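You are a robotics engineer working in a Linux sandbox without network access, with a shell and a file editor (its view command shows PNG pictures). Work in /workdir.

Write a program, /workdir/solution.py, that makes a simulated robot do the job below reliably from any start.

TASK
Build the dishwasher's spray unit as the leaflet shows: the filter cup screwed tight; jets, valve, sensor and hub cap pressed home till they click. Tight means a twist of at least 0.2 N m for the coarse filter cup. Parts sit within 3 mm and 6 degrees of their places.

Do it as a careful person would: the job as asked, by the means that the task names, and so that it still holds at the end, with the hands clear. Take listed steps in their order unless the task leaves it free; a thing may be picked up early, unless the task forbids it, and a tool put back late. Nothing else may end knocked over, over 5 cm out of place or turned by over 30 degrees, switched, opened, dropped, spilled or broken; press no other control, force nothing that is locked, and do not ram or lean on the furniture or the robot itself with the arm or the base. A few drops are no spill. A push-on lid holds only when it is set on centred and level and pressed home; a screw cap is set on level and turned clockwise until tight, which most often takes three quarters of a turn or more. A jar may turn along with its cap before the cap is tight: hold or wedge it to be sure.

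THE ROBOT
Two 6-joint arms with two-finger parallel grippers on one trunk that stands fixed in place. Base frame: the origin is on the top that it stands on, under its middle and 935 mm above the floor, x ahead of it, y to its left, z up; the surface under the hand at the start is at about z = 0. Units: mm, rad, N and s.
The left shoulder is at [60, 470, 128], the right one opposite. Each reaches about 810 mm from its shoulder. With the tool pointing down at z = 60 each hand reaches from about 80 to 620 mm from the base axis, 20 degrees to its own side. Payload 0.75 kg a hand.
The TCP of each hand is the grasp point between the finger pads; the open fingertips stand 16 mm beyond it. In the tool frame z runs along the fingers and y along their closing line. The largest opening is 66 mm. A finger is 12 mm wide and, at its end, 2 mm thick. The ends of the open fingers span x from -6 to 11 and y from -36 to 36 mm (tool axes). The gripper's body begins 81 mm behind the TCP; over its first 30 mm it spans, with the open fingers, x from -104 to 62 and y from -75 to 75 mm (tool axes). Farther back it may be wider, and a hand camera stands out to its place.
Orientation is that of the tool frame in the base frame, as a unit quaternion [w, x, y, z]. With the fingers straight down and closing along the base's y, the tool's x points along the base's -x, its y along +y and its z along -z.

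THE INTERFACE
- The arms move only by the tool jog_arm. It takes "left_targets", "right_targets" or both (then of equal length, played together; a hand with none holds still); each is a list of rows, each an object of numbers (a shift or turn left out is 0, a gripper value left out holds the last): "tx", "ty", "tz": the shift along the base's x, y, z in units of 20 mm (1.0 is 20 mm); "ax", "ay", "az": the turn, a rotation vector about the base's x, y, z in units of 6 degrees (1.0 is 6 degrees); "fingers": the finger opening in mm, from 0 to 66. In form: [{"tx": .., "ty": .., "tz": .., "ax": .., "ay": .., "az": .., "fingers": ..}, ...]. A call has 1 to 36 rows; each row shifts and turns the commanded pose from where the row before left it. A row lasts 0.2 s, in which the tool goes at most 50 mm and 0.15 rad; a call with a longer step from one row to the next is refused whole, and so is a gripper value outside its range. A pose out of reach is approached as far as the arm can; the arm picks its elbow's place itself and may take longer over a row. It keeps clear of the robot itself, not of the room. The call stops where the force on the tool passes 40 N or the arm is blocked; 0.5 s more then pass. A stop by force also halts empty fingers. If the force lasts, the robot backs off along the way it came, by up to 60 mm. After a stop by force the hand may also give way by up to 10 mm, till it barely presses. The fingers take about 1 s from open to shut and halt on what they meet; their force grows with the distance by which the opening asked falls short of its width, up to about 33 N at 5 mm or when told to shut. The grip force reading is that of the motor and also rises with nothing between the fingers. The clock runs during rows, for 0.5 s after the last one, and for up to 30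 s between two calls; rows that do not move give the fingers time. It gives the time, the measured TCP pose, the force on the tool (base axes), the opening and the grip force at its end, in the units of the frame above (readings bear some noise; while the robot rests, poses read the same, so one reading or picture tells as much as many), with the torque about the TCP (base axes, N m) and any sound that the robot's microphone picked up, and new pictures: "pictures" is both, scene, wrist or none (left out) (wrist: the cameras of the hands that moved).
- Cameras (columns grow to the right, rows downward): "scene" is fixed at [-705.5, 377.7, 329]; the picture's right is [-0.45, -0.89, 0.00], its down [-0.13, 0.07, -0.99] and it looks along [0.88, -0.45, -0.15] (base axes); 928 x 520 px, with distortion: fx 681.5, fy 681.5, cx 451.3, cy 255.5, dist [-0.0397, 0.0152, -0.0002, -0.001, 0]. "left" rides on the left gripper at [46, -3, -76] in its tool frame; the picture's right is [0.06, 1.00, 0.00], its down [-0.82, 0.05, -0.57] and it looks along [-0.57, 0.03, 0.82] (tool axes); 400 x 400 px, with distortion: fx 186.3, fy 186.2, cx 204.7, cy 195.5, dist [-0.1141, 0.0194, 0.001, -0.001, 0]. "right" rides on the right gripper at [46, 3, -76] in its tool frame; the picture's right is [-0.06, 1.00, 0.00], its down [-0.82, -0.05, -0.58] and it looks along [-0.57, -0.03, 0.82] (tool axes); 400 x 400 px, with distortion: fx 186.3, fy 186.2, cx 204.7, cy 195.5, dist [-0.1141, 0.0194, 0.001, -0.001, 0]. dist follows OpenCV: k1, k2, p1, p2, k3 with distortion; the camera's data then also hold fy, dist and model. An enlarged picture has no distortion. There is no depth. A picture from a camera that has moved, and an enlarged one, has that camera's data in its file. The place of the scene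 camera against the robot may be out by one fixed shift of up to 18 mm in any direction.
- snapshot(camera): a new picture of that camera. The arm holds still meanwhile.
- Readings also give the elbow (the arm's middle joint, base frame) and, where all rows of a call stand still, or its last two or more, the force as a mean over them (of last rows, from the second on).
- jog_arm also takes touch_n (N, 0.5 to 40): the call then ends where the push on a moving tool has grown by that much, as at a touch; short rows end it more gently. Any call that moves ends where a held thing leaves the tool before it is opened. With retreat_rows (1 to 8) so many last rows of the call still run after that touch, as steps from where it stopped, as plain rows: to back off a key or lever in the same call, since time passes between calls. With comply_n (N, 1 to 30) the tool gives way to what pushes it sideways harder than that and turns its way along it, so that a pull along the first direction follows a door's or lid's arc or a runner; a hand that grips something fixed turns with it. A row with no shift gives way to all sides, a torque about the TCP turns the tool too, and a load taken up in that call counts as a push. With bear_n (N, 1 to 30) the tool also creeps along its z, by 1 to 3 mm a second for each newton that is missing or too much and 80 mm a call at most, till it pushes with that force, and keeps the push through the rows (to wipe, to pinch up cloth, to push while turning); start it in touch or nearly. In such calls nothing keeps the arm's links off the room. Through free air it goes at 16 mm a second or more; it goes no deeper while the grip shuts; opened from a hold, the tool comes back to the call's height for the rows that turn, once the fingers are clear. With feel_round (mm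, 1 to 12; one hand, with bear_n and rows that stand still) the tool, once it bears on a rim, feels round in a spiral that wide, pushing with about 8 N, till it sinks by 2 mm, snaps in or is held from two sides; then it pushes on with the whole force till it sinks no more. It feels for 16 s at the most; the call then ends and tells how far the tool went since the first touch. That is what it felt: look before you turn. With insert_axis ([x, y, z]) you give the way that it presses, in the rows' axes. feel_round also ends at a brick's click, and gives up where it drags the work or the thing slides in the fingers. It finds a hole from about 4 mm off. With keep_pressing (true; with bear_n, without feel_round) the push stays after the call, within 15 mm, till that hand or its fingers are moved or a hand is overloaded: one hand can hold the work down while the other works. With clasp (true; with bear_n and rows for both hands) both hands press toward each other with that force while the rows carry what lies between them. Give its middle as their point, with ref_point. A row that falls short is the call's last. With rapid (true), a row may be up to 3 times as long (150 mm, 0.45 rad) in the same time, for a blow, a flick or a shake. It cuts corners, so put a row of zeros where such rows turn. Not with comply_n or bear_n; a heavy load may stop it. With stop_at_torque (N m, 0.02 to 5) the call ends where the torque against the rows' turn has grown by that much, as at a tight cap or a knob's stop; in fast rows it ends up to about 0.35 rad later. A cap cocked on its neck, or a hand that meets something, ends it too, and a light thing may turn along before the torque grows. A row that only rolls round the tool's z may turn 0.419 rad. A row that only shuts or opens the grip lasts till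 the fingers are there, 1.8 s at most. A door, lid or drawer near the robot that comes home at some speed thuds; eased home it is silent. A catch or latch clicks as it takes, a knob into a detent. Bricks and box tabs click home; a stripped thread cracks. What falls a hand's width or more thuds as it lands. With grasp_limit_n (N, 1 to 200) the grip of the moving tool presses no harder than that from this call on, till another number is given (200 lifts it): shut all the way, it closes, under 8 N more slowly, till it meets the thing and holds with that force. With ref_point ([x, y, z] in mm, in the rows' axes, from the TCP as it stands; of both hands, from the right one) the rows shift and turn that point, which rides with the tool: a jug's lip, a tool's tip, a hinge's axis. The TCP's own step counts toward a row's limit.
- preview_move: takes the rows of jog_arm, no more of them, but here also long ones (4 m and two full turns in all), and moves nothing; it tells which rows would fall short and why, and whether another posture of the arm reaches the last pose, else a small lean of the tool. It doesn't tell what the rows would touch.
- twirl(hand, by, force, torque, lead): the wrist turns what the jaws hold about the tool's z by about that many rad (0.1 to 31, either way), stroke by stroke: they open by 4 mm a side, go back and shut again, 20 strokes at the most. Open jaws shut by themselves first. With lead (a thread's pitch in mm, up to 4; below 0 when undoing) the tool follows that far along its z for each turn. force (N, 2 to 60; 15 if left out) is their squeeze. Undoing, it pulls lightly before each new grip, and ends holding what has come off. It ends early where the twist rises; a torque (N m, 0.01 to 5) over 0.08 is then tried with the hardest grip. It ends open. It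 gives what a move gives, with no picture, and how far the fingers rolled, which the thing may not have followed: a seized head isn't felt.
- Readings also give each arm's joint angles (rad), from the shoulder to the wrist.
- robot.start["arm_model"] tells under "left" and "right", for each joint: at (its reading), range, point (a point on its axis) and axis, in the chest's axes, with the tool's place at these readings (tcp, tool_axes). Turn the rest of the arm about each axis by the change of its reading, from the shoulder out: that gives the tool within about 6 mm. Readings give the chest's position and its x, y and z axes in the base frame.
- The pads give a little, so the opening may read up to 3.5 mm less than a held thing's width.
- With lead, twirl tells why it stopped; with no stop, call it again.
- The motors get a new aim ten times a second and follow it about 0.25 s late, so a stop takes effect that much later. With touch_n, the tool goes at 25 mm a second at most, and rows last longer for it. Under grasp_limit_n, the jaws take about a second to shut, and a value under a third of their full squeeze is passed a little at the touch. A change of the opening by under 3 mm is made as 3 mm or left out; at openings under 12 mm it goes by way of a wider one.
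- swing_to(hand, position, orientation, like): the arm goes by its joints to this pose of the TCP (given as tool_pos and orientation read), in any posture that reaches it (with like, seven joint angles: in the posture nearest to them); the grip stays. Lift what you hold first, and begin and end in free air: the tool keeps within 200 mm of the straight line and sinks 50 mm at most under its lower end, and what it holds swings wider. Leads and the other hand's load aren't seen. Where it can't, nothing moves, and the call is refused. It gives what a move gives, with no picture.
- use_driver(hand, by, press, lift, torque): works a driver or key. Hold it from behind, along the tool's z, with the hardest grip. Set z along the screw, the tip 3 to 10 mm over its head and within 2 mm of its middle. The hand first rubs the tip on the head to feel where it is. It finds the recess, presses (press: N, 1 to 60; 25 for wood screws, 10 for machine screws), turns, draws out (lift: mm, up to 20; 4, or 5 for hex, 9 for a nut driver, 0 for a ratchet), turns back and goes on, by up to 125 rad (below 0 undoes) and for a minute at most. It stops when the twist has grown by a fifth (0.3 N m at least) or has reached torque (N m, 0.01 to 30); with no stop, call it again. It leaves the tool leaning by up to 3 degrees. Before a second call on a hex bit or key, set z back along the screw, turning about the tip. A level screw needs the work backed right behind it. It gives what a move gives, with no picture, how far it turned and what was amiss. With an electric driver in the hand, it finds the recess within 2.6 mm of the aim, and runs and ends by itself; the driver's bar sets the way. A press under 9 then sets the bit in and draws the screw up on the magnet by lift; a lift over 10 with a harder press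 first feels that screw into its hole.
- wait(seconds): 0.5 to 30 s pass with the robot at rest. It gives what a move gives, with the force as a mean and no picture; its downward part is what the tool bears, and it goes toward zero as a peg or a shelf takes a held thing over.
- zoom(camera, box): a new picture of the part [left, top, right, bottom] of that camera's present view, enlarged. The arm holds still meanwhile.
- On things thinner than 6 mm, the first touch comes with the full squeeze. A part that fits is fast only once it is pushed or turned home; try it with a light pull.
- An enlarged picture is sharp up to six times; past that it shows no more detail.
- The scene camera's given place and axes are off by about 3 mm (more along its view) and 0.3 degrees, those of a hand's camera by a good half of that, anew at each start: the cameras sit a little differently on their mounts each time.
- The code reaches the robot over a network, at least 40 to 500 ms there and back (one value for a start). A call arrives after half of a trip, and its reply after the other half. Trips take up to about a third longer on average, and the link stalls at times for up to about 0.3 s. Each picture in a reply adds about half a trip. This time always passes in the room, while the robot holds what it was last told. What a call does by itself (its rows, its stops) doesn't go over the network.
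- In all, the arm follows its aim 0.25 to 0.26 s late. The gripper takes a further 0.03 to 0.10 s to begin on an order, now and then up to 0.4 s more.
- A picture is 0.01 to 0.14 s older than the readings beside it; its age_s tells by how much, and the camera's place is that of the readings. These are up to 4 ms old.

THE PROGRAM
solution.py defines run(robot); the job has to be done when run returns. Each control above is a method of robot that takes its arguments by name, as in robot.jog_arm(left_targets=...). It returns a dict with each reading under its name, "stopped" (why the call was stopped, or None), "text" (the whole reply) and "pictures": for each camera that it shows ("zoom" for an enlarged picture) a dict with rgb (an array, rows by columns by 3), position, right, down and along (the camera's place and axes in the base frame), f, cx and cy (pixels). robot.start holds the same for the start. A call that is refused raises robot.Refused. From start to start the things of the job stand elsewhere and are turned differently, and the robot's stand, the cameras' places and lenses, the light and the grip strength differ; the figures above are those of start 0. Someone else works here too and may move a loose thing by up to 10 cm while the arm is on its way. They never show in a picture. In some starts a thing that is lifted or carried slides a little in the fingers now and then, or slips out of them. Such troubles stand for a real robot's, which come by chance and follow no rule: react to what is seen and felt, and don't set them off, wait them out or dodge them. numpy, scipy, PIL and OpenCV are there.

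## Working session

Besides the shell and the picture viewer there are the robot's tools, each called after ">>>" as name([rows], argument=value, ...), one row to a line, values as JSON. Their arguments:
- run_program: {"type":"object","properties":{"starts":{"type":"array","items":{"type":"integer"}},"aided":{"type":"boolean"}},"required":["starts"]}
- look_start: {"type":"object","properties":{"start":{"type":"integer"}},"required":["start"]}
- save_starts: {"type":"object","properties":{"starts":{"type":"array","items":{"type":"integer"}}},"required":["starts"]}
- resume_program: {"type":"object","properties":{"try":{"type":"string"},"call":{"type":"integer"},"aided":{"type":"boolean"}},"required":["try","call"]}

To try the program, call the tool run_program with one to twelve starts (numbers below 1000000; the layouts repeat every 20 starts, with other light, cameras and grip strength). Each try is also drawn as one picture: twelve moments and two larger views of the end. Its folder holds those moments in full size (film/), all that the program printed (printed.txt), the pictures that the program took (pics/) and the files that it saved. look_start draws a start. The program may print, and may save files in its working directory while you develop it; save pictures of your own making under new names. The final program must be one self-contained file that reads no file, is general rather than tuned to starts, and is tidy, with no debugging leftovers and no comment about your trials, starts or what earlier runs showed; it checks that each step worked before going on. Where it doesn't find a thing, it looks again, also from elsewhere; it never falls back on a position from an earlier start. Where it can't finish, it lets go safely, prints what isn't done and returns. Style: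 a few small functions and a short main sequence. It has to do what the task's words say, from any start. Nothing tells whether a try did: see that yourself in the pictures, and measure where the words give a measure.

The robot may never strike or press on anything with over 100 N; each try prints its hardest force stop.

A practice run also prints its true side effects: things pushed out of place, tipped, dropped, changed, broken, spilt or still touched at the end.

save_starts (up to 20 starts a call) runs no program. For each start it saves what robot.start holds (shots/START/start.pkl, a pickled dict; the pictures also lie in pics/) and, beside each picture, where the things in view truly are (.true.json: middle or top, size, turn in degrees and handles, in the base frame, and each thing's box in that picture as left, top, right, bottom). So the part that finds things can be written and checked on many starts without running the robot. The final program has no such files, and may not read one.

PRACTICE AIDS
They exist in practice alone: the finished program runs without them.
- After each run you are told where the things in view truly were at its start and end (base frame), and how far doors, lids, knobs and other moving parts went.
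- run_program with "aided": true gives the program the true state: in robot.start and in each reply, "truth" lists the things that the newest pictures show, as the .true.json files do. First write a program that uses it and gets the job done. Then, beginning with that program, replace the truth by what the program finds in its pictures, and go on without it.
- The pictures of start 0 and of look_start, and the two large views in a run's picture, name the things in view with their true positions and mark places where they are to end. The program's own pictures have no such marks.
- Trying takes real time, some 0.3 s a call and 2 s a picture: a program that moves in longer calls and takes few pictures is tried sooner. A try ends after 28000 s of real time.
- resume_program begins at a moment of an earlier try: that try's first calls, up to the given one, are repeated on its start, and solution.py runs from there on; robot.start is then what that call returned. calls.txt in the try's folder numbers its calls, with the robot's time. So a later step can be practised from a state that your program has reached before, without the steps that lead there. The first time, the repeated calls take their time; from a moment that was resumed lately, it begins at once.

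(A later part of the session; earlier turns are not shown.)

```bash
cd /workdir && cat src/i_work.py src/g_survey.py
```

```text
# ---------------------------------------------------------------- taking and fitting the parts

def easiest_tool(hand, tools, opening, part, seat=None):
    tool, _ = space_at(hand, seat, part)[0].easiest(tools, opening, RISE + (seat.mouth if seat else 0))
    if tool is None:
        raise Trouble('no room for the hand at the %s' % part.shape.name)
    return tool


def holds(hand, width):
    return -5 < hand.opening - width < 1.5


def pick(hold, part):
    """Looks closely at the part and lifts it, unless it turns out to lie otherwise than planned for."""
    hand, shape, expected = hold.hand, part.shape, part.pose
    tool = easiest_tool(hand, hold.tools(part), shape.gape(hold.grasp), part)
    travel(hand, up(tool, RISE), shape.gape(hold.grasp, 20))
    seen = examine(hand, part)
    if norm(part.at - expected[:3, 3]) > 5 or part.axis @ expected[:3, 2] < 0.99:
        return
    tool = seen @ inv(expected) @ tool
    hand.settle(up(tool, 16), 1.2, 2, fingers=shape.gape(hold.grasp))
    hand.settle(tool, 0.7, 3, stride=6)
    log('at grasp', g6(tool, hand.tool))
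    hand.grip(0, grasp_limit_n=shape.squeeze)
    log('grip', hand.opening, hand.readings[hand.name + '_gripper_force'])
    if not holds(hand, shape.span(hold.grasp)):
        raise Trouble('the fingers missed the %s' % shape.name)
    hand.held, hand.grasp, hand.picked_at = part, hold.grasp, tool @ inv(hold.grasp)
    hand.glide(up(tool, RISE), 8)
    check_grasp(hand)


def let_go(hand):
    opening, hand.held = hand.held.shape.gape(hand.grasp) if hand.held else min(hand.opening + 10, 66), None
    hand.grip(opening)
    hand.glide(up(hand.tool, 25), 7)


def set_down(hand, place):
    part = hand.held
    hand.settle(up(place @ hand.grasp, 5), 1, 2, stride=10)
    hand.glide(up(place @ hand.grasp, -0.7), 2)
    log('set down', g6(place, part.pose))
    let_go(hand)
    part.floor = 0
    part.pose = part.rested()


def prop(hand, seat):
    """Sets the shut fingers on the spray arm's other end, so that a push on this seat can't lever the cap off."""
    arm = hand.bench.fitted(ARM)
    spot, (tool, _) = prop_spot(arm, seat), prop_pose(hand, seat)
    expected = put(arm.pose, spot)
    travel(hand, up(tool, RISE), 30)
    tool = moved(tool, (put(sight_guide(hand, ARM, spot), spot) - expected) * (1, 1, 0))
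    hand.grip(0, grasp_limit_n=200)
    hand.settle(tool, 0.8, 3, stride=10)
    hand.glide(up(tool, -10), 3)
    log('prop', hand.name, g6(up(tool, -10), hand.tool))


def go_to_work(hand, tool, seat, opening=None):
    is_propped = seat and seat.guide is ARM
    if is_propped:
        prop(hand.other, seat)
    travel(hand, tool, opening, alone=not is_propped)


def push(pushes):
    """Has each hand of these (hand, tool pose, newtons) push down from that pose, all at once."""
    targets = {}
    for hand, tool, force in pushes:
        q = hand.joints_at(tool)
        targets[hand.name + '_targets'] = hand.rows(np.linspace(hand.aim, hand.aim_for(q, 0) + hand.load(q, -force * Z), 4)[1:])
    hand.call('jog_arm', **targets)


def press(hand, seat, most):
    """Pushes down ever harder, till it clicks or till it sinks no more under that force. Tells whether it clicked."""
    bench, start, propped, force = hand.bench, hand.tool, hand.other.tool, 3

    def push_with(newtons):
        pushes = [(hand, up(start, hand.tool[2, 3] - start[2, 3]), newtons)]
        push(pushes + [(hand.other, propped, newtons * abs(seat.at[0]) / END_SOCKETS[1])] * (seat.guide is ARM))

    while force <= most and 'snap' not in bench.heard and hand.tool[2, 3] > start[2, 3] - seat.mouth - 12:
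        height = hand.tool[2, 3]
        push_with(force)
        log('  push', force, g6(start, hand.tool)[:3], hand.readings[hand.name + '_ft_force'], g6(propped, hand.other.tool)[:3])
        force += 3 * (hand.tool[2, 3] > height - 2)
    push_with(0)
    return 'snap' in bench.heard


def lower(hand, goal, heights):
    """Lowers the tool through these heights above the goal. Tells whether nothing held it up."""
    for height in heights:
        hand.glide(up(goal, height), 3)
        log('  lower', float(height), g6(goal, hand.tool), hand.readings[hand.name + '_ft_force'])
        if hand.tool[2, 3] - goal[2, 3] > height + 4:
            return False
    return True


def seat_in_sight(hand, seat):
    """The held part's pose in the seat, as the hand sees it, turned as little as may be."""
    guide = sight_guide(hand, seat.guide, np.add(seat.at, seat.mouth * Z))
    frames = seat.frame(guide) @ spins(seat.shape.spins if seat.shape.spins <= 2 else 720)
    return frames[np.argmax(frames[:, :3, 1] @ hand.held.pose[:3, 1])]


def enters(hand, seat, place):
    """Tries to put the held part into that place. Tells whether it went in far enough to be let go."""
    part, goal = hand.held, place @ hand.grasp
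    hand.bench.heard = hand.bench.heard.replace('snap', '')
    hand.settle(up(goal, seat.mouth + 4), stride=10)
    log('above', g6(up(goal, seat.mouth + 4), hand.tool))
    if seat.fit == 'click':
        lower(hand, goal, [seat.mouth - 2])
        part.is_home = press(hand, seat, 21)
        return part.is_home or (check_grasp(hand) and norm(seat_in_sight(hand, seat)[:3, 3] - part.at) < seat.mouth - 1.5)
    went_in = lower(hand, goal, steps(seat.mouth - 8, seat.mouth - 8 if seat.fit == 'tight' else -2, 8))
    part.is_home = went_in and seat.fit == 'loose'
    return went_in


def insert(hand, seat):
    bench, part = hand.bench, hand.held
    for nudge in np.vstack([0 * Z, 0 * Z, circle(0, 0, 0, 1.2)[::9]]):
        place = seat_in_sight(hand, seat)
        if enters(hand, seat, moved(place, nudge)):
            guide = bench.fitted(seat.guide)
            bench.loose.remove(part)
            guide.bears.append(part)
            part.seat = seat
            let_go(hand)
            part.pose = seat.frame(guide.pose)
            log('FITTED', part.shape.name, part.is_home, after(hand, part))
            return
        hand.glide(up(place @ hand.grasp, seat.mouth + RISE), 6)
        check_grasp(hand)
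    raise Trouble('the %s does not go in' % part.shape.name)


def first_plan(bench, parts, goals):
    """A plan for the part in hand, or else for the nearest of these that has any. Returns the part, too."""
    for hand in bench.hands:
        if hand.held:
            return hand.held, plan(bench, hand.held, [Hold(hand, hand.grasp)], goals)
    trouble = Trouble('the %s is not to be found' % goals[0].shape.name)
    for part in sorted(parts, key=lambda part: (not any(part.discs), norm(part.at - bench.sump.at))):
        is_unsure = part.shape.disc and part.is_lying and not any(part.discs)
        try:
            steps_ahead = plan(bench, part, [part] + [Thing(part.shape, part.pose @ part.shape.flip)] * bool(is_unsure), goals)
        except Trouble as reason:
            trouble = reason
            continue
        part.pose = steps_ahead[0].pose
        return part, steps_ahead
    raise trouble


def bring(bench, parts, goals):
    """Takes one of the parts to one of the goals, setting it down and taking it anew wherever that is needed."""
    for _ in range(20):
        part, (first, second, *_) = first_plan(bench, parts, goals)
        parts = [part]
        if isinstance(second, Hold):
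            pick(second, part)
            continue
        hand, seat = first.hand, second.seat
        tool = easiest_tool(hand, first.tools(second), part.shape.gape(first.grasp), part, seat)
        go_to_work(hand, up(tool, RISE + (seat.mouth if seat else 0)), seat)
        if check_grasp(hand):
            insert(hand, seat) if seat else set_down(hand, tool @ inv(first.grasp))
            if second in goals:
                return
    raise Trouble('the %s does not get to its place' % part.shape.name)


def install(bench, seats):
    bring(bench, [part for part in bench.loose if part.shape is seats[0].shape],
          [Thing(seat.shape, seat.frame(bench.fitted(seat.guide).pose), seat=seat) for seat in seats])


def clear_away(bench):
    """Moves those loose parts into the open that the spray arm would shut in."""
    for part in [part for part in bench.loose if part.shape is not ARM and not stays_in_reach(bench, part, part)]:
        clutter = cKDTree(np.vstack([bench.clutter] + [fixture.points for fixture in FIXTURES]))
        bring(bench, [part], [place for place in resting_places(bench, part)
                              if norm(place.at - bench.sump.at) > 260 and clutter.query(place.at)[0] > 150])


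def press_home(bench, part):
    """Presses a part that sticks in its seat home with the fingertips."""
    seat, bore = part.seat, part.shape.solids[0].bore
    opening, spot = 2.25 * bore, np.add(seat.at, part.shape.height * Z)
    expected, options = put(bench.fitted(seat.guide).pose, spot), []
    for hand in bench.hands:
        space, help_cost = space_at(hand, seat, part)
        tool, cost = space.easiest(touches(expected + (seat.mouth + 4) * Z), opening, RISE)
        options.append((cost + help_cost, hand, tool))
    cost, hand, tool = min(options, key=lambda option: option[0])
    if cost == np.inf:
        raise Trouble('no room to press the %s' % part.shape.name)
    go_to_work(hand, up(tool, RISE), seat, 40)
    tool = moved(tool, put(sight_guide(hand, seat.guide, np.add(seat.at, seat.mouth * Z)), spot) - expected)
    hand.grip(opening, grasp_limit_n=200)
    hand.settle(tool, stride=10)
    bench.heard = ''
    lower(hand, tool, [-10])
    clicked = press(hand, seat, 30 if seat.fit == 'click' else 21)
    height = hand.tool[2, 3] - tool[2, 3] + seat.mouth + 4
    hand.glide(up(tool, 20), 7)
    part.is_home = clicked or abs(height) < 2.5
    log('PRESSED', part.shape.name, clicked, height, hand.opening, after(hand, part))
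    if not part.is_home:
        if height < 0:
            bench.fitted(seat.guide).bears.remove(part)
        raise Trouble('the %s is not home' % part.shape.name)


def take_to_turn(bench, part, angle, squeeze):
    """Grips a fitted part from above, so that the wrist can turn it by that angle. Returns the hand."""
    seat, grasp, options = part.seat, grasps(part.shape)[0], []
    for hand in bench.hands:
        space = Space(hand, without=[part])
        for tool in Hold(hand, grasp).tools(part):
            sweep = np.array([rolled(tool, turn) for turn in steps(0, angle, 0.3)])
            cost = strain(hand.side, sweep).max()
            if cost < np.inf and abs(np.diff(joints_for(hand.side, sweep)[:, 5])).max() < 1:
                options += [(cost, hand, tool)] * all(space.room(stop, part.shape.gape(grasp)) > 1 for stop in sweep)
    if not options:
        raise Trouble('no room to turn the %s' % part.shape.name)
    _, hand, tool = min(options, key=lambda option: option[0])
    expected = part.at
    travel(hand, up(tool, RISE + 10), part.shape.gape(grasp))
    sight_guide(hand, SUMP, (0, 0, DECK))
    tool = moved(tool, measure(hand.look(part.points), part, (2, 2, 2, 0.005, 0.005, 0), 5)[:3, 3] - expected)
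    hand.settle(up(tool, 16), 1, 2)
    hand.settle(tool, 0.6, 3, stride=6)
    hand.grip(0, grasp_limit_n=squeeze)
    log('turn grip', hand.opening, g6(tool, hand.tool), tool[2, 3])
    if not holds(hand, part.shape.width):
        raise Trouble('the fingers missed the %s' % part.shape.name)
    return hand


def rolled(tool, angle):
    """The tool turned anticlockwise about the upright line through its fingertips."""
    tip = put(tool, PINCH)
    return pose(tip, angle * Z) @ pose(-tip) @ tool


def screw_tight(bench, cup, stroke=-3.9, pitch=4.0):
    """Turns the cup clockwise by its flange till the twist has grown well past what counts as tight."""
    free_twists = []
    for _ in range(5):
        hand = take_to_turn(bench, cup, stroke, 24)
        start = hand.tool
        for angles in np.linspace(0, stroke, 66)[1:].reshape(-1, 5):
            hand.jog([hand.aim_for(hand.joints_at(up(rolled(start, angle), angle * pitch / (2 * np.pi))), 0) for angle in angles])
            twist = hand.readings[hand.name + '_moment'][2]
            log('  turn', float(angles[-1]), hand.readings[hand.name + '_moment'], hand.readings[hand.name + '_ft_force'], g6(start, hand.tool)[2], 'lag %.4f' % (hand.aim[5] - hand.joints[5]))
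            cup.is_home = len(free_twists) > 0 and twist > np.median(free_twists) + 0.27
            if cup.is_home:
                break
            free_twists.append(min(twist, 0.2))
        cup.pose = up(cup.pose, hand.tool[2, 3] - start[2, 3])
        let_go(hand)
        if cup.is_home:
            log('TIGHT', after(hand, cup))
            return
    raise Trouble('the filter cup does not get tight')


def straighten_arm(bench):
    """Turns the spray arm back along the sump if it has swung round on its hub."""
    arm = bench.fitted(ARM)
    for _ in range(4):
        hand = min(bench.hands, key=lambda hand: norm(arm.at - shoulder(hand.side)))
        travel(hand, easiest_tool(hand, touches(arm.at + 90 * Z), 66, arm), 66)
        sight_guide(hand, SUMP, (0, 0, DECK))
        sight_guide(hand, ARM, (0, 0, 0))
        angle = (gap(arm.pose, bench.sump.pose)[5] + np.pi / 2) % np.pi - np.pi / 2
        log('arm angle', angle / DEG)
        if abs(angle) < 2.5 * DEG:
            return
        hand = take_to_turn(bench, arm, angle, 8)
        hand.glide(rolled(hand.tool, angle))
        let_go(hand)
        arm.move_to(moved(arm.pose, np.r_[0, 0, 0, angle * Z]))
    raise Trouble('the spray arm does not lie along the sump')


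# ---------------------------------------------------------------- looking

STATIONS = ((240, 500), (380, 470), (470, 370), (440, 190), (360, 90), (250, 90), (140, 140), (190, 300))


def look_from(hand, tools):
    """The view from the first of these poses that the hand can take, if there is one."""
    space = Space(hand)
    for tool, cost in zip(tools, strain(hand.side, np.array(tools))):
        if cost < 4 and space.room(tool, 66, 20) > 1:
            travel(hand, tool, 66)
            return [hand.look()]
    return []


def overview(bench, heading):
    """Views of the whole counter from above."""
    return [view for hand in bench.hands for x, y in STATIONS
            for view in look_from(hand, [pose((x, -y * hand.side, z)) @ attitude(heading * hand.side) for z in (220, 190)])]


def orbit(hand, centre):
    """Views of that point with the wrist in many postures."""
    outward, views = unit((centre - shoulder(hand.side)) * (1, 1, 0)), []
    for heading, tilt in ((150, -25), (120, -45), (60, -25), (10, -25), (0, 0), (-60, -5), (-100, -30), (-150, -45)):
        facing = attitude(bearing(outward) + heading * DEG, tilt * DEG) @ pose((28, 0, -158))
        views += look_from(hand, [pose(centre - back * outward) @ facing for back in range(0, 260, 20)])
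    return views


def survey(bench, heading):
    """Finds the sump, measures the arms' errors on it, and then finds all else."""
    views = overview(bench, heading)
    sump = find_sump(bench, views)
    near_views = [view for hand in bench.hands[::-1] for view in orbit(hand, put(sump, (25, 0, 60)))]
    sightings = [(view, found) for view in views + near_views
                 if (found := sight_sump(view, sump)).score > 0.7 and found.count > 100]
    log('sightings', [view.hand.name[0] + '%d' % (found.score * 100) for view, found in sightings])
    if any(sum(view.hand is hand for view, _ in sightings) < 5 for hand in bench.hands):
        raise Trouble('the sump is not seen well enough')
    bench.sump = Thing(SUMP, calibrate(bench.hands, sightings, sump), is_home=True)
    log('sump', g6(np.eye(4), bench.sump.pose), [hand.errors[:6] / DEG for hand in bench.hands])
    views = [view.hand.view(*view.source) for view in views + near_views]
    find_parts(bench, views, [ARM])
    bench.clutter = find_clutter(views, bench.things)
    find_parts(bench, views, KIT)
    log('found', len(bench.loose), draw_map(bench, views))


def search(bench, heading):
    """Finds the loose parts anew."""
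    views = overview(bench, heading)
    bench.loose = []
    find_parts(bench, views, KIT)
    log('found', len(bench.loose), draw_map(bench, views))


def measure(view, thing, doubt, reach=0.0):
    """The pose in which the view shows the thing."""
    found = fit(view, thing, doubt, reach, [other for other in view.hand.bench.things if other is not thing])
    log('see', thing.shape.name, found.score, found.count, g6(thing.pose, found.pose))
    if found.score < 0.33:
        raise Trouble('the %s is not where it was' % thing.shape.name)
    return found.pose


def is_reversed(view, part):
    """Looks for the disc on the end that is taken for the top. Tells whether the other end is the likelier top."""
    shape, top = part.shape, put(part.pose, part.shape.height * Z)
    if not shape.disc or unit(view.eye - top) @ part.axis < 0.55:
        return False
    pixels, scale = view.pixels(put(part.pose, circle(0, 0, shape.height, shape.disc))), view.scale(top)
    shifts = grid(*[steps(-1.5, 1.5, 0.15) * scale] * 2)
    strength = contrast(view, pixels[:, None] + shifts, unit(pixels - pixels.mean(0)), np.zeros((len(pixels), 3)), 0.25 * scale)
    part.discs = part.discs[0] + (np.log(np.median(strength, 0).max() / (np.percentile(strength, 30) + 0.3) + 0.1),), part.discs[1]
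    log('disc', shape.name, np.round(part.discs[0], 1), np.round(part.discs[1], 1), 'facing', unit(view.eye - top) @ part.axis, crop(view, top))
    at_top, at_foot = (np.mean(looks or 1.0) for looks in part.discs)
    return at_top < at_foot


def examine(hand, part):
    """Measures a loose part from close by. Returns its pose as this hand sees it."""
    shape, others = part.shape, [thing for thing in hand.bench.things if thing is not part]
    view = hand.look(np.vstack([part.points + offset for offset in circle(0, 0, 0, 9)[::9]]))
    found = fit(view, part, sliding(part, 5, 0.15, 0.6), 8, others)
    if found.score < 0.6:
        poses = [part.pose] + (resting_poses(shape, (*part.middle[:2], part.floor)) if shape.lies else [])
        found = best_fit([view], others, shape, poses)
    part.pose = Thing(shape, found.pose, part.floor).rested()
    part.pose = seen = measure(view, part, sliding(part, 3, 0.1, 0.6))
    if is_reversed(view, part):
        part.reverse()
    part.pose = part.rested()
    return seen


def check_grasp(hand):
    """Measures how the part sits in the fingers. Tells whether its top is at the end that was taken for it."""
    part, view = hand.held, hand.look(hand.held.points)
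    axes, lever = view.tool[:3, :3], part.at - put(view.tool, PINCH)
    doubt = np.block([[axes, np.cross(axes.T, lever).T], [0 * axes, axes]]) * (1.5, 1, 1.2, 0.02, 0.06, 0.03)
    part.pose = measure(view, part, doubt, 3)
    was_wrong = is_reversed(view, part)
    if was_wrong:
        part.reverse()
        hand.picked_at = hand.picked_at @ part.shape.flip
    hand.grasp = inv(part.pose) @ view.tool
    return not was_wrong


def sight_guide(hand, shape, spot):
    """The pose of a fitted thing as this hand sees it round that spot of it."""
    bench, guide = hand.bench, hand.bench.fitted(shape)
    if shape is ARM:
        seen = measure(hand.look(), guide, (1.5, 1.5, 1, 0.02, 0.02, 0.08), 10)
        guide.move_to(pose(guide.at, bearing(seen[:, 0]) * Z))
    else:
        sump = measure(hand.look(), bench.sump, (3, 3, 1.5, 0.004, 0.004, 0.04), 8)
        seen = sump @ inv(bench.sump.pose) @ guide.pose
        bench.sump.move_to(Thing(SUMP, sump).rested())
    others = [thing for thing in bench.things if thing is not guide]
    close = fit(hand.look(put(seen, circle(*spot, 35))), Thing(shape, seen), (0.8, 0.8, 0.8, 0.002, 0.002, 0.002), 0, others)
    log('close', shape.name, close.score, close.count, g6(seen, close.pose))
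    return close.pose if close.score > 0.4 else seen
```

```bash
cd /workdir && ./lg | grep -v "\.cand" | sed -n '351,$p' | cut -c1-160 | head -150; cat src/c_vision.py
```

```text
 622 1136.5 turn -3.60 [-0.01, -0.17, 0.14] [0.9, -0.6, -1.0] -1.25 lag 0.0036
 623 1138.1 turn -3.90 [-0.58, -0.12, 0.16] [1.0, 2.5, 0.7] -1.54 lag 0.0070
 627 1149.5 see sump 0.80 58 [-0.4 -1.2 0.2 0.1 0.1 0.3]
 628 1149.5 close sump 0.63 45 [-0. -0.2 0. 0. -0. -0. ]
 629 1149.5 see filter cup 0.94 61 [ 0.6 0.5 -0.7 0. -0. 0. ]
 635 1160.3 turn grip 56.80 [-0.1 -0.2 0.2 -0.2 0. -0. ] 74.18
 636 1162.0 turn -0.30 [-0.06, -0.01, 0.17] [0.7, 0.5, -1.8] -0.19 lag 0.0040
 637 1163.7 turn -0.60 [-0.11, 0.0, 0.1] [0.6, 1.7, -2.3] -0.28 lag 0.0082
 638 1165.4 turn -0.90 [0.05, 0.03, 0.13] [1.5, 0.8, -4.9] -0.38 lag 0.0070
 639 1167.1 turn -1.20 [0.16, -0.04, 0.12] [1.1, 1.1, -5.7] -0.56 lag 0.0086
 640 1168.8 turn -1.50 [0.22, -0.11, 0.15] [0.3, -0.5, -5.4] -0.76 lag 0.0079
 641 1170.5 turn -1.80 [0.02, 0.14, 0.14] [0.9, -1.5, -2.7] -1.05 lag 0.0081
 642 1172.2 turn -2.10 [0.21, -0.09, 0.12] [-0.6, -2.3, -5.1] -1.23 lag 0.0092
 643 1173.8 turn -2.40 [0.15, 0.03, 0.15] [0.9, -1.7, -5.2] -1.23 lag 0.0082
 644 1175.5 turn -2.70 [0.22, -0.01, 0.11] [0.8, -1.9, -5.9] -1.42 lag 0.0133
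 645 1177.2 turn -3.00 [0.21, 0.17, 0.11] [-0.4, -1.5, -4.0] -1.52 lag 0.0096
 646 1178.9 turn -3.30 [0.4, 0.15, 0.22] [-0.1, -3.1, -1.6] -1.70 lag 0.0141
 647 1180.6 turn -3.60 [0.32, 0.02, 0.47] [-0.4, -0.9, -4.6] -1.89 lag 0.0188
 650 1183.8 TIGHT 0.92 61 [-2.7 -1.6 -1.4 -0.1 -1.1 0.2]
 650 1183.8 === step cpu 67
 650 1183.8 plan hub seal 1.96 (371,109,up) > L18 > seat0
 653 1194.4 see hub seal 0.78 318 [-0. 0. -0.5 -0. 0. 0. ]
 658 1202.7 at grasp [ 0.4 0.1 0.8 -0. -0.1 0.2]
 659 1204.4 grip 31.00 8.00
 661 1206.5 see hub seal 0.77 275 [-0.7 -0.1 -1. -0.2 0.4 -0.4]
 661 1206.5 plan hub seal 1.37 L18 > seat0
 664 1216.8 see hub seal 0.75 274 [-0.8 0.1 0.5 -0.2 -0.5 -0.1]
 665 1216.8 see sump 0.87 114 [-3.2 -2.7 0.3 0. 0.1 -0.1]
 666 1216.8 close sump 0.73 168 [-0.3 0.4 0.4 0.1 0. 0. ]
 670 1224.1 above [ 1.1 0.1 0.2 -0.1 -0.1 0. ]
 671 1226.5 lower 45.00 [ 0.5 0.1 50.5 -0.7 -0.3 -0. ] [-0.4, 0.5, 1.4]
 673 1228.9 see hub seal 0.77 274 [-0.8 0.3 0. 0.1 0. 0.1]
 674 1228.9 see sump 0.87 130 [-0.2 0.5 0.3 0.1 0.1 -0. ]
 675 1228.9 close sump 0.80 192 [-0.3 0.4 0.1 0.1 0. 0. ]
 679 1236.6 above [-0.5 1. 0. 0.2 0.2 -0.3]
 680 1238.8 lower 45.00 [ 0.4 0.7 50.7 -0.7 -0.2 0.1] [1.0, 0.0, 2.1]
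 682 1241.3 see hub seal 0.76 264 [-1. 0.6 -0.7 -1.7 0.5 0.3]
 683 1241.3 see sump 0.86 130 [-0.1 -0.1 0.3 0.1 0.1 0. ]
 684 1241.3 close sump 0.78 200 [-0.4 0.5 0.1 0.1 0. 0. ]
 688 1249.0 above [-0.3 0.3 1.2 -0.2 -0. 0. ]
 689 1251.3 lower 45.00 [-0. 1.5 49.9 -0.6 -0.4 0.1] [1.5, -2.8, 3.0]
 691 1253.8 see hub seal 0.81 255 [-0.8 0.4 -0.4 -2. 0.9 0. ]
 692 1253.8 see sump 0.84 130 [-0.2 0.1 0.3 0. 0.1 -0. ]
 693 1253.8 close sump 0.73 191 [-0.3 0.5 0.1 0.1 0. 0. ]
 697 1261.1 above [-0.7 -0.3 -2.8 0.1 0.2 -0.1]
 698 1263.2 lower 45.00 [ 0.2 -0.5 50. -0.7 -0.3 0. ] [2.8, -9.0, 5.6]
 700 1265.7 see hub seal 0.84 249 [-0.9 0.1 -1.6 -2.3 0.5 0. ]
 701 1265.7 see sump 0.80 136 [-0.1 -0.2 0.6 0.1 0.1 -0.1]
 702 1265.7 close sump 0.71 222 [-0.1 0.5 -0.1 0.2 0. -0. ]
 706 1273.4 above [ 0. 0. -6.7 0.4 0.2 0.1]
 707 1275.1 lower 45.00 [ 0.3 -0.1 49.2 -0.9 -0.4 -0. ] [3.9, -7.3, 4.2]
 707 1275.1 TROUBLE out of reach
 713 1293.1 set down [ 0.9 0.1 -0.8 -0. -0.1 0.1]
 749 1353.9 found 12 ['spray arm']
 749 1353.9 === step cpu 77
 749 1353.9 plan hub seal 2.04 (370,110,up) > L33 > seat0
 752 1370.0 see hub seal 0.84 318 [-0. -0. -0.7 -0. 0. -0. ]
 756 1376.8 at grasp [ 0.6 -0.4 -0.6 0. -0.3 -0. ]
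 757 1378.7 grip 30.20 5.90
 759 1380.9 see hub seal 0.80 273 [-0.6 -0.1 -0.1 -0.4 0.1 0.2]
 759 1380.9 plan hub seal 1.18 L33 > seat0
 762 1391.5 see hub seal 0.76 273 [-1.1 0.1 0.6 -0.7 -0.6 -0.2]
 763 1391.5 see sump 0.84 122 [-0. 0.3 0.4 0. -0. 0.3]
 764 1391.5 close sump 0.65 187 [-0.2 0.5 -0. 0. 0. -0. ]
 768 1398.8 above [ 0.4 0.9 -1.2 0.1 0. 0. ]
 769 1401.1 lower 45.00 [ 0. -0.3 47.5 -0.5 0.3 0.1] [-1.7, 1.8, 0.4]
 772 1404.3 FITTED hub seal False 0.26 161 [-0.7 -2.2 -3.5 0.4 0.2 -0.1]
 772 1404.3 === step cpu 78
 775 1413.0 see sump 0.76 120 [-0.7 0. 0.1 0. 0. -0.3]
 776 1413.0 close sump 0.72 234 [-0.1 0.6 0.6 0.1 -0. 0. ]
 782 1423.5 lower -10.00 [ 0.6 0. -8. -0.1 -0. 0.4] [-0.1, -0.2, -0.7]
 783 1424.8 push 3 [-0.6 -0.6 0.3] [-0.4, -1.5, -1.9] [ 0. -0.1 -0. ]
 784 1426.1 push 6 [-0.9 -1.6 1.1] [-1.9, -3.7, 0.2] [-0.1 -0.1 -0. ]
 785 1427.4 push 9 [-1.6 -1.6 0.2] [-1.9, -2.7, 0.0] [-0.1 -0.1 -0. ]
 786 1428.8 push 12 [-1.4 -1.2 -0.6] [-1.7, -0.1, 5.7] [-0.1 -0.1 0.1]
 787 1430.1 push 15 [-1.3 -1.1 -0.8] [1.0, 0.5, 11.1] [-0.1 -0.1 0.1]
 788 1431.4 push 18 [-1.2 -1.2 -2.3] [-0.5, 0.5, 12.3] [-0.1 -0.2 0.1]
 789 1432.7 push 21 [-1.3 -1.2 -5.7] [0.0, 0.7, 12.0] [-0.1 -0.2 0.1]
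 790 1434.0 push 21 [-1.3 -1.1 -5.8] [-0.4, 0.2, 17.5] [-0.1 -0.2 0.1]
 793 1437.6 PRESSED hub seal False 43.32 23.20 0.27 173 [-0.4 0.7 -1.3 0.2 0.5 0.1]
 793 1437.6 TROUBLE the hub seal is not home
 829 1495.2 found 11 ['spray arm']
 829 1495.2 === step cpu 84
 831 1503.9 see sump 0.82 118 [-0.5 -0. -0.1 0. 0. -0. ]
 832 1503.9 close sump 0.75 227 [-0. 0.6 0.5 0.1 -0.1 0. ]
 838 1514.4 lower -10.00 [ 0.2 -0.6 -8.6 -0.2 0.1 -0.1] [-1.2, -2.4, -1.7]
 839 1515.7 push 3 [-0.3 -0.4 1.2] [-1.9, -2.8, -1.7] [0. 0. 0.]
 840 1517.0 push 6 [-0.2 -0.2 1.2] [-0.3, 0.2, 0.4] [0. 0. 0.]
 841 1518.3 push 9 [-1.3 -0.3 -0.2] [-1.1, -0.9, 0.3] [0. 0. 0.]
 842 1519.6 push 12 [-1.4 -1. -3.9] [-0.8, -0.8, 2.8] [0. 0. 0.]
 843 1520.9 push 12 [-0.7 -1.1 -4.6] [-0.6, 0.0, 6.0] [0. 0. 0.]
 844 1522.2 push 15 [-0.7 -1.1 -4.7] [-1.3, -0.6, 11.4] [0. 0. 0.]
 845 1523.5 push 18 [-0.7 -1.1 -4.7] [-1.5, -1.6, 12.2] [0. 0. 0.]
 846 1524.8 push 21 [-0.7 -1.1 -4.7] [-1.1, -0.5, 15.5] [-0. 0. -0.]
 849 1528.4 PRESSED hub seal False 46.44 23.00 0.27 171 [-0.1 1. 0.5 0.5 -0.1 -0.2]
 849 1528.4 TROUBLE the hub seal is not home
 885 1589.6 found 12 []
 885 1589.6 === step cpu 92
 887 1599.5 see sump 0.81 122 [ 0.5 -0. -0.1 0. -0. -0. ]
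 888 1599.5 close sump 0.76 232 [-0.1 0.5 0.4 0.1 -0. 0.1]
 894 1610.3 lower -10.00 [-1.3 0.2 -9.8 -0. 0.4 -0.1] [-2.0, -1.7, -2.3]
 895 1611.6 push 3 [-0.5 -0.9 0.9] [-2.0, -2.0, -1.4] [ 0. -0.1 -0. ]
 896 1612.9 push 6 [-0.4 -0.8 0.9] [-0.9, -2.2, -0.1] [ 0. -0.1 -0. ]
 897 1614.2 push 9 [-1.1 -0.7 -1.2] [-1.6, -1.5, -0.1] [ 0. -0.1 -0. ]
 898 1615.4 push 9 [-1.2 -0.4 -1.9] [0.0, 1.8, 1.6] [ 0. -0.1 -0. ]
 899 1616.7 push 12 [-1.1 -0.4 -2. ] [-2.7, -2.1, 8.9] [ 0. -0.1 -0. ]
 900 1618.0 push 15 [-1.2 -0.4 -2. ] [-0.5, -1.3, 11.1] [ 0. -0.1 0.1]
 901 1619.4 push 18 [-1.2 -0.3 -2. ] [0.4, 1.9, 15.3] [ 0. -0.1 0.1]
 902 1620.7 push 21 [-1.1 -0.3 -2. ] [-1.8, -1.0, 17.7] [ 0. -0.1 0.1]
 905 1624.3 PRESSED hub seal False 45.29 23.00 0.30 175 [-0.1 0.6 0.3 0.4 -0.3 -0.1]
 905 1624.3 TROUBLE the hub seal is not home
 905 1624.3 END real 1367 cpu 93


# ---------------------------------------------------------------- measuring in a picture

class View:
    """A picture with the camera's pose, and the pixels that the fingers leave free."""

    def __init__(self, picture, camera, blinds=()):
        self.rgb = cv2.GaussianBlur(picture['rgb'].astype(np.float32), (0, 0), 0.7)
        self.camera, self.eye = camera, camera[:3, 3]
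        self.f, self.centre = picture['f'], np.array([picture['cx'], picture['cy']])
        self.lens = picture.get('dist', (0, 0, 0, 0))[:4]
        self.free = np.zeros(self.rgb.shape[:2], np.uint8)
        self.free[3:-3, 3:-3] = 1
        self.free = self.free_of(blinds)

    def free_of(self, bodies):
        """The free pixels that none of these bodies, given by their corners, covers."""
        free = self.free.copy()
        for corners in bodies:
            corners = corners[(corners - self.eye) @ self.camera[:3, 2] > 5]
            if len(corners):
                cv2.fillConvexPoly(free, cv2.convexHull(self.pixels(corners).round().astype(np.int32)), 0)
        return free

    def pixels(self, points):
        x, y, z = np.moveaxis((points - self.eye) @ self.camera[:3, :3], -1, 0)
        x, y = x / np.maximum(z, 1), y / np.maximum(z, 1)
        (k1, k2, p1, p2), r2 = self.lens, np.minimum(x * x + y * y, 4)
        stretch = 1 + r2 * (k1 + k2 * r2) + 2 * (p2 * x + p1 * y)
        return self.f * np.stack([x * stretch + p2 * r2, y * stretch + p1 * r2], -1) + self.centre

    def sample(self, pixels, image=None):
        image = self.rgb if image is None else image
        values = cv2.remap(image, np.float32(pixels).reshape(len(pixels), -1, 2), None, cv2.INTER_LINEAR)
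        return values.reshape(pixels.shape[:-1] + image.shape[2:])

    def shows(self, points):
        return self.sample(self.pixels(points), self.free) > 0

    def scale(self, point):
        """Pixels to the millimetre at that point."""
        return self.f / max((point - self.eye) @ self.camera[:3, 2], 20)


def unhidden(view, points, things):
    """Which of the points the camera sees past the fingers and the things."""
    along = points[:, None] + unit(view.eye - points)[:, None] * np.geomspace(1.2, 130, 40)[:, None]
    return view.shows(points) & (clearance(along, things).min(1) > -0.25)


def edges(view, thing, others=()):
    """Points on the thing's visible edges (in its frame), their outward picture normals and their tints."""
    shape, found = thing.shape, []
    loops = [(solid.corners(), solid.tint, True) for solid in shape.solids if solid.tint is not None]
    if (view.eye - thing.at) @ thing.axis > shape.height:
        loops += [(points, tint, False) for points, tint in shape.rims]
    for points, tint, is_outline in loops:
        pixels = view.pixels(put(thing.pose, points))
        order = cv2.convexHull(np.float32(pixels), returnPoints=False)[:, 0]
        order = np.r_[order, order[0]]
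        way = np.r_[0, np.cumsum(norm(np.diff(pixels[order], axis=0), axis=1))]
        stops = np.linspace(0, way[-1], int(np.clip(way[-1] / 4, 16, 80)), endpoint=False)
        here, ahead, behind = (np.transpose([np.interp((stops + d) % way[-1], way, c) for c in points[order].T])
                               for d in (0, 1, -1))
        tangent = unit(view.pixels(put(thing.pose, ahead)) - view.pixels(put(thing.pose, behind)))
        found.append(np.c_[here, tangent[:, 1], -tangent[:, 0], np.tile(tint, (len(here), 1))])
    found = np.vstack(found)
    found = found[unhidden(view, put(thing.pose, found[:, :3]), [thing, *others])]
    return found[:, :3], found[:, 3:5], found[:, 5:]


def contrast(view, pixels, normals, tints, width=0.8):
    """How strongly the picture changes across the edges: toward their tint, or in any way if they have none."""
    step = view.sample(pixels - width * normals[:, None]) - view.sample(pixels + width * normals[:, None])
    plain = np.sqrt((step ** 2).mean(-1))
    strength = np.where(tints.any(1)[:, None], np.maximum((step * tints[:, None]).sum(-1), 0), plain)
    return strength * view.sample(pixels, view.free)


def best_shift(view, pixels, normals, tints, reach):
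    """The shift in the picture, within reach, that lays the edges on the most contrast."""
    stride = max(1.0, reach / 12)
    shifts = grid(*[np.arange(-np.ceil(reach / stride), np.ceil(reach / stride) + 1) * stride] * 2)
    strength = contrast(view, pixels[:, None] + shifts, normals, tints, stride)
    return shifts[np.argmax((strength / (strength + 25)).mean(0) * (1 - 0.15 * (shifts ** 2).sum(1) / reach ** 2))]


def nearest_edges(view, pixels, normals, tints, reach):
    """For each point: how far along its normal the likeliest picture edge lies, and how much that counts."""
    offsets = np.arange(-2 * reach - 1, 2 * reach + 1.01, 0.5)
    strength = contrast(view, pixels[:, None] + normals[:, None] * offsets[:, None], normals, tints)
    before, middle, after = strength[:, :-2], strength[:, 1:-1], strength[:, 2:]
    peaks = middle * (middle >= before) * (middle > after) * (before * after > 0)
    pick = np.arange(len(pixels)), np.argmax(peaks * np.exp(-0.5 * (offsets[1:-1] / reach) ** 2), 1)
    fine = 0.25 * (before - after)[pick] / np.minimum((before - 2 * middle + after)[pick], -1e-6)
    return offsets[1:-1][pick[1]] + np.clip(fine, -0.5, 0.5), peaks[pick] ** 2 / (peaks[pick] ** 2 + 36)


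@dataclass
class Fit:
    score: float = 0.0                # the share of the visible edges that the picture bears out
    pose: np.ndarray = None
    count: int = 0                    # how many edge points were visible
    certainty: np.ndarray = None      # information matrix of a step from the pose

    def __lt__(self, other):
        return self.score < other.score


def fit(view, thing, doubt, search=0.0, others=()):
    """Fits the thing's edges to the picture. doubt: the spread of its pose (6, or 6 x n); search: mm to look around."""
    doubt = np.diag(doubt) if np.ndim(doubt) == 1 else doubt
    start, state, shift = thing.pose, np.zeros(doubt.shape[1]), np.zeros(2)
    scale = view.scale(thing.middle)
    for reach in np.geomspace(np.clip(1.5 * scale, 2.5, 8), np.clip(0.3 * scale, 0.9, 2), 6):
        points, normals, tints = edges(view, thing, others)
        if len(points) < 10:
            return Fit(0.0, start)
        points = put(thing.pose, points)
        pixels = view.pixels(points)
        if search:
            shift = best_shift(view, pixels, normals, tints, search * scale)
        offsets, weights = nearest_edges(view, pixels + shift, normals, tints, reach)
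        slopes = np.transpose([((view.pixels(points + 0.1 * axis) - pixels) * normals).sum(1) / 0.1 for axis in (X, Y, Z)])
        slopes = np.c_[slopes, np.cross(points - thing.at, slopes)]
        levers, wanted, misses = slopes @ doubt, offsets + normals @ shift, offsets
        for _ in range(4):
            trust = weights / (1 + (misses / reach) ** 2) ** 2 / reach ** 2
            step = np.linalg.solve(levers.T * trust @ levers + np.eye(len(state)), levers.T * trust @ wanted - state)
            misses = wanted - levers @ step
        state, shift, search = state + step, np.zeros(2), 0
        thing = Thing(thing.shape, moved(start, doubt @ state))
    return Fit(np.mean(weights * (abs(misses) < reach)), thing.pose, len(points), slopes.T * trust @ slopes)
```

```bash
cd /workdir; cat lg; cat tools/show.py; ls runs; ls runs/022_start2 | grep -v "^v0\|^d0" | head -40
```

```text
#!/bin/bash
d=$(ls -d /workdir/runs/*$1* | tail -1); echo $d; cut -c1-${2:-200} $d/log.txt | tr -s ' '
"""show.py RUN n n ... : montage of logged views with their fits -> tmp/a.png"""
import sys,glob,pickle
sys.path.insert(0,'/workdir/tools'); from mont import mont
for f in sorted(glob.glob('/workdir/src/[a-w]_*.py')): exec(compile(open(f).read(),f,'exec'))
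np.set_printoptions(precision=2,suppress=True,linewidth=200)
SH={s.name:s for s in list(globals().values()) if isinstance(s,Shape)}
def rundir(r): return sorted(glob.glob('/workdir/runs/%s'%r) or glob.glob('/workdir/runs/*_start%s'%r))[-1]
_C={}
def calls(d):
    if d not in _C: _C[d]=pickle.load(open(d+'/calls.pkl','rb'))
    return _C[d]
def getview(d,n):
    w=calls(d)[n-1][2]['view']; p=dict(w['pic']); p['rgb']=cv2.imread(d+'/v%04d.png'%n)[...,::-1]
    v=View(p,w['camera'],[put(w['tool'],b) for b in finger_blinds(w['op'])]); v.tool=w['tool']; v.w=w; v.raw=p['rgb']; v.source=(p,w['q'],w['op']); return v
def draw(view,things,k=1,others=()):
    im=cv2.resize(np.ascontiguousarray(view.raw[...,::-1]),None,fx=k,fy=k,interpolation=cv2.INTER_CUBIC)
    for t in things:
        P,N,_=edges(view,t,others)
        for u in (view.pixels(put(t.pose,P))+.5)*k-.5: cv2.circle(im,tuple((u*16).round().astype(int).tolist()),8,(255,0,255),-1,cv2.LINE_AA,4)
    return im
if __name__=='__main__':
    ims=[];lab=[];k=1
    for a in sys.argv[1:]:
        if a.startswith('k='): k=float(a[2:]); continue
        if a.endswith(':'): d=rundir(a[:-1]); continue
        lo,hi=(a.split('-')*2)[:2]
        for n in range(int(lo),min(int(hi),len(calls(d)))+1):
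            if 'view' not in calls(d)[n-1][2]: continue
            v=getview(d,n); best={}
            for f in v.w['fits']:
                key=(f[0],tuple((f[4][:3,3]/40).round()))
                if key not in best or f[5]>=best[key][5]-.02: best[key]=f
            ims.append(draw(v,[Thing(SH[f[0]],f[4]) for f in best.values() if f[5]>.3 or len(best)<4],k)); lab.append('%s:%d '%(d.split('start')[-1],n)+' '.join('%.2f'%f[5] for f in list(best.values())[:5]))
    cv2.imwrite('/workdir/tmp/a.png',mont(ims,min(len(ims),int(4.01/k)),labels=lab))
002_start0
003_start0
003_start11
003_start4
003_start7
004_start0
005_start0
005_start3
005_start5
006_start0
007_start0
008_start0
009_start0
010_start0
011_start0
012_start0
013_start0
014_start0
015_start0
016_start0
017_start0
018_start0
018_start1
018_start2
018_start3
018_start4
018_start5
018_start6
018_start7
018_start8
018_start9
019_start9
020_start1
020_start10
020_start11
020_start14
020_start17
020_start2
020_start3
020_start4
020_start8
021_start2
022_start2
calls.pkl
calls.txt
film
film.png
log.txt
map0072.png
map0422.png
map0539.png
map0749.png
map0829.png
map0885.png
pics
printed.txt
s0072.pkl
s0124.pkl
s0156.pkl
s0179.pkl
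s0249.pkl
s0422.pkl
s0539.pkl
s0573.pkl
s0600.pkl
s0650.pkl
s0749.pkl
s0772.pkl
s0829.pkl
s0885.pkl
solution.py
start.pkl
```

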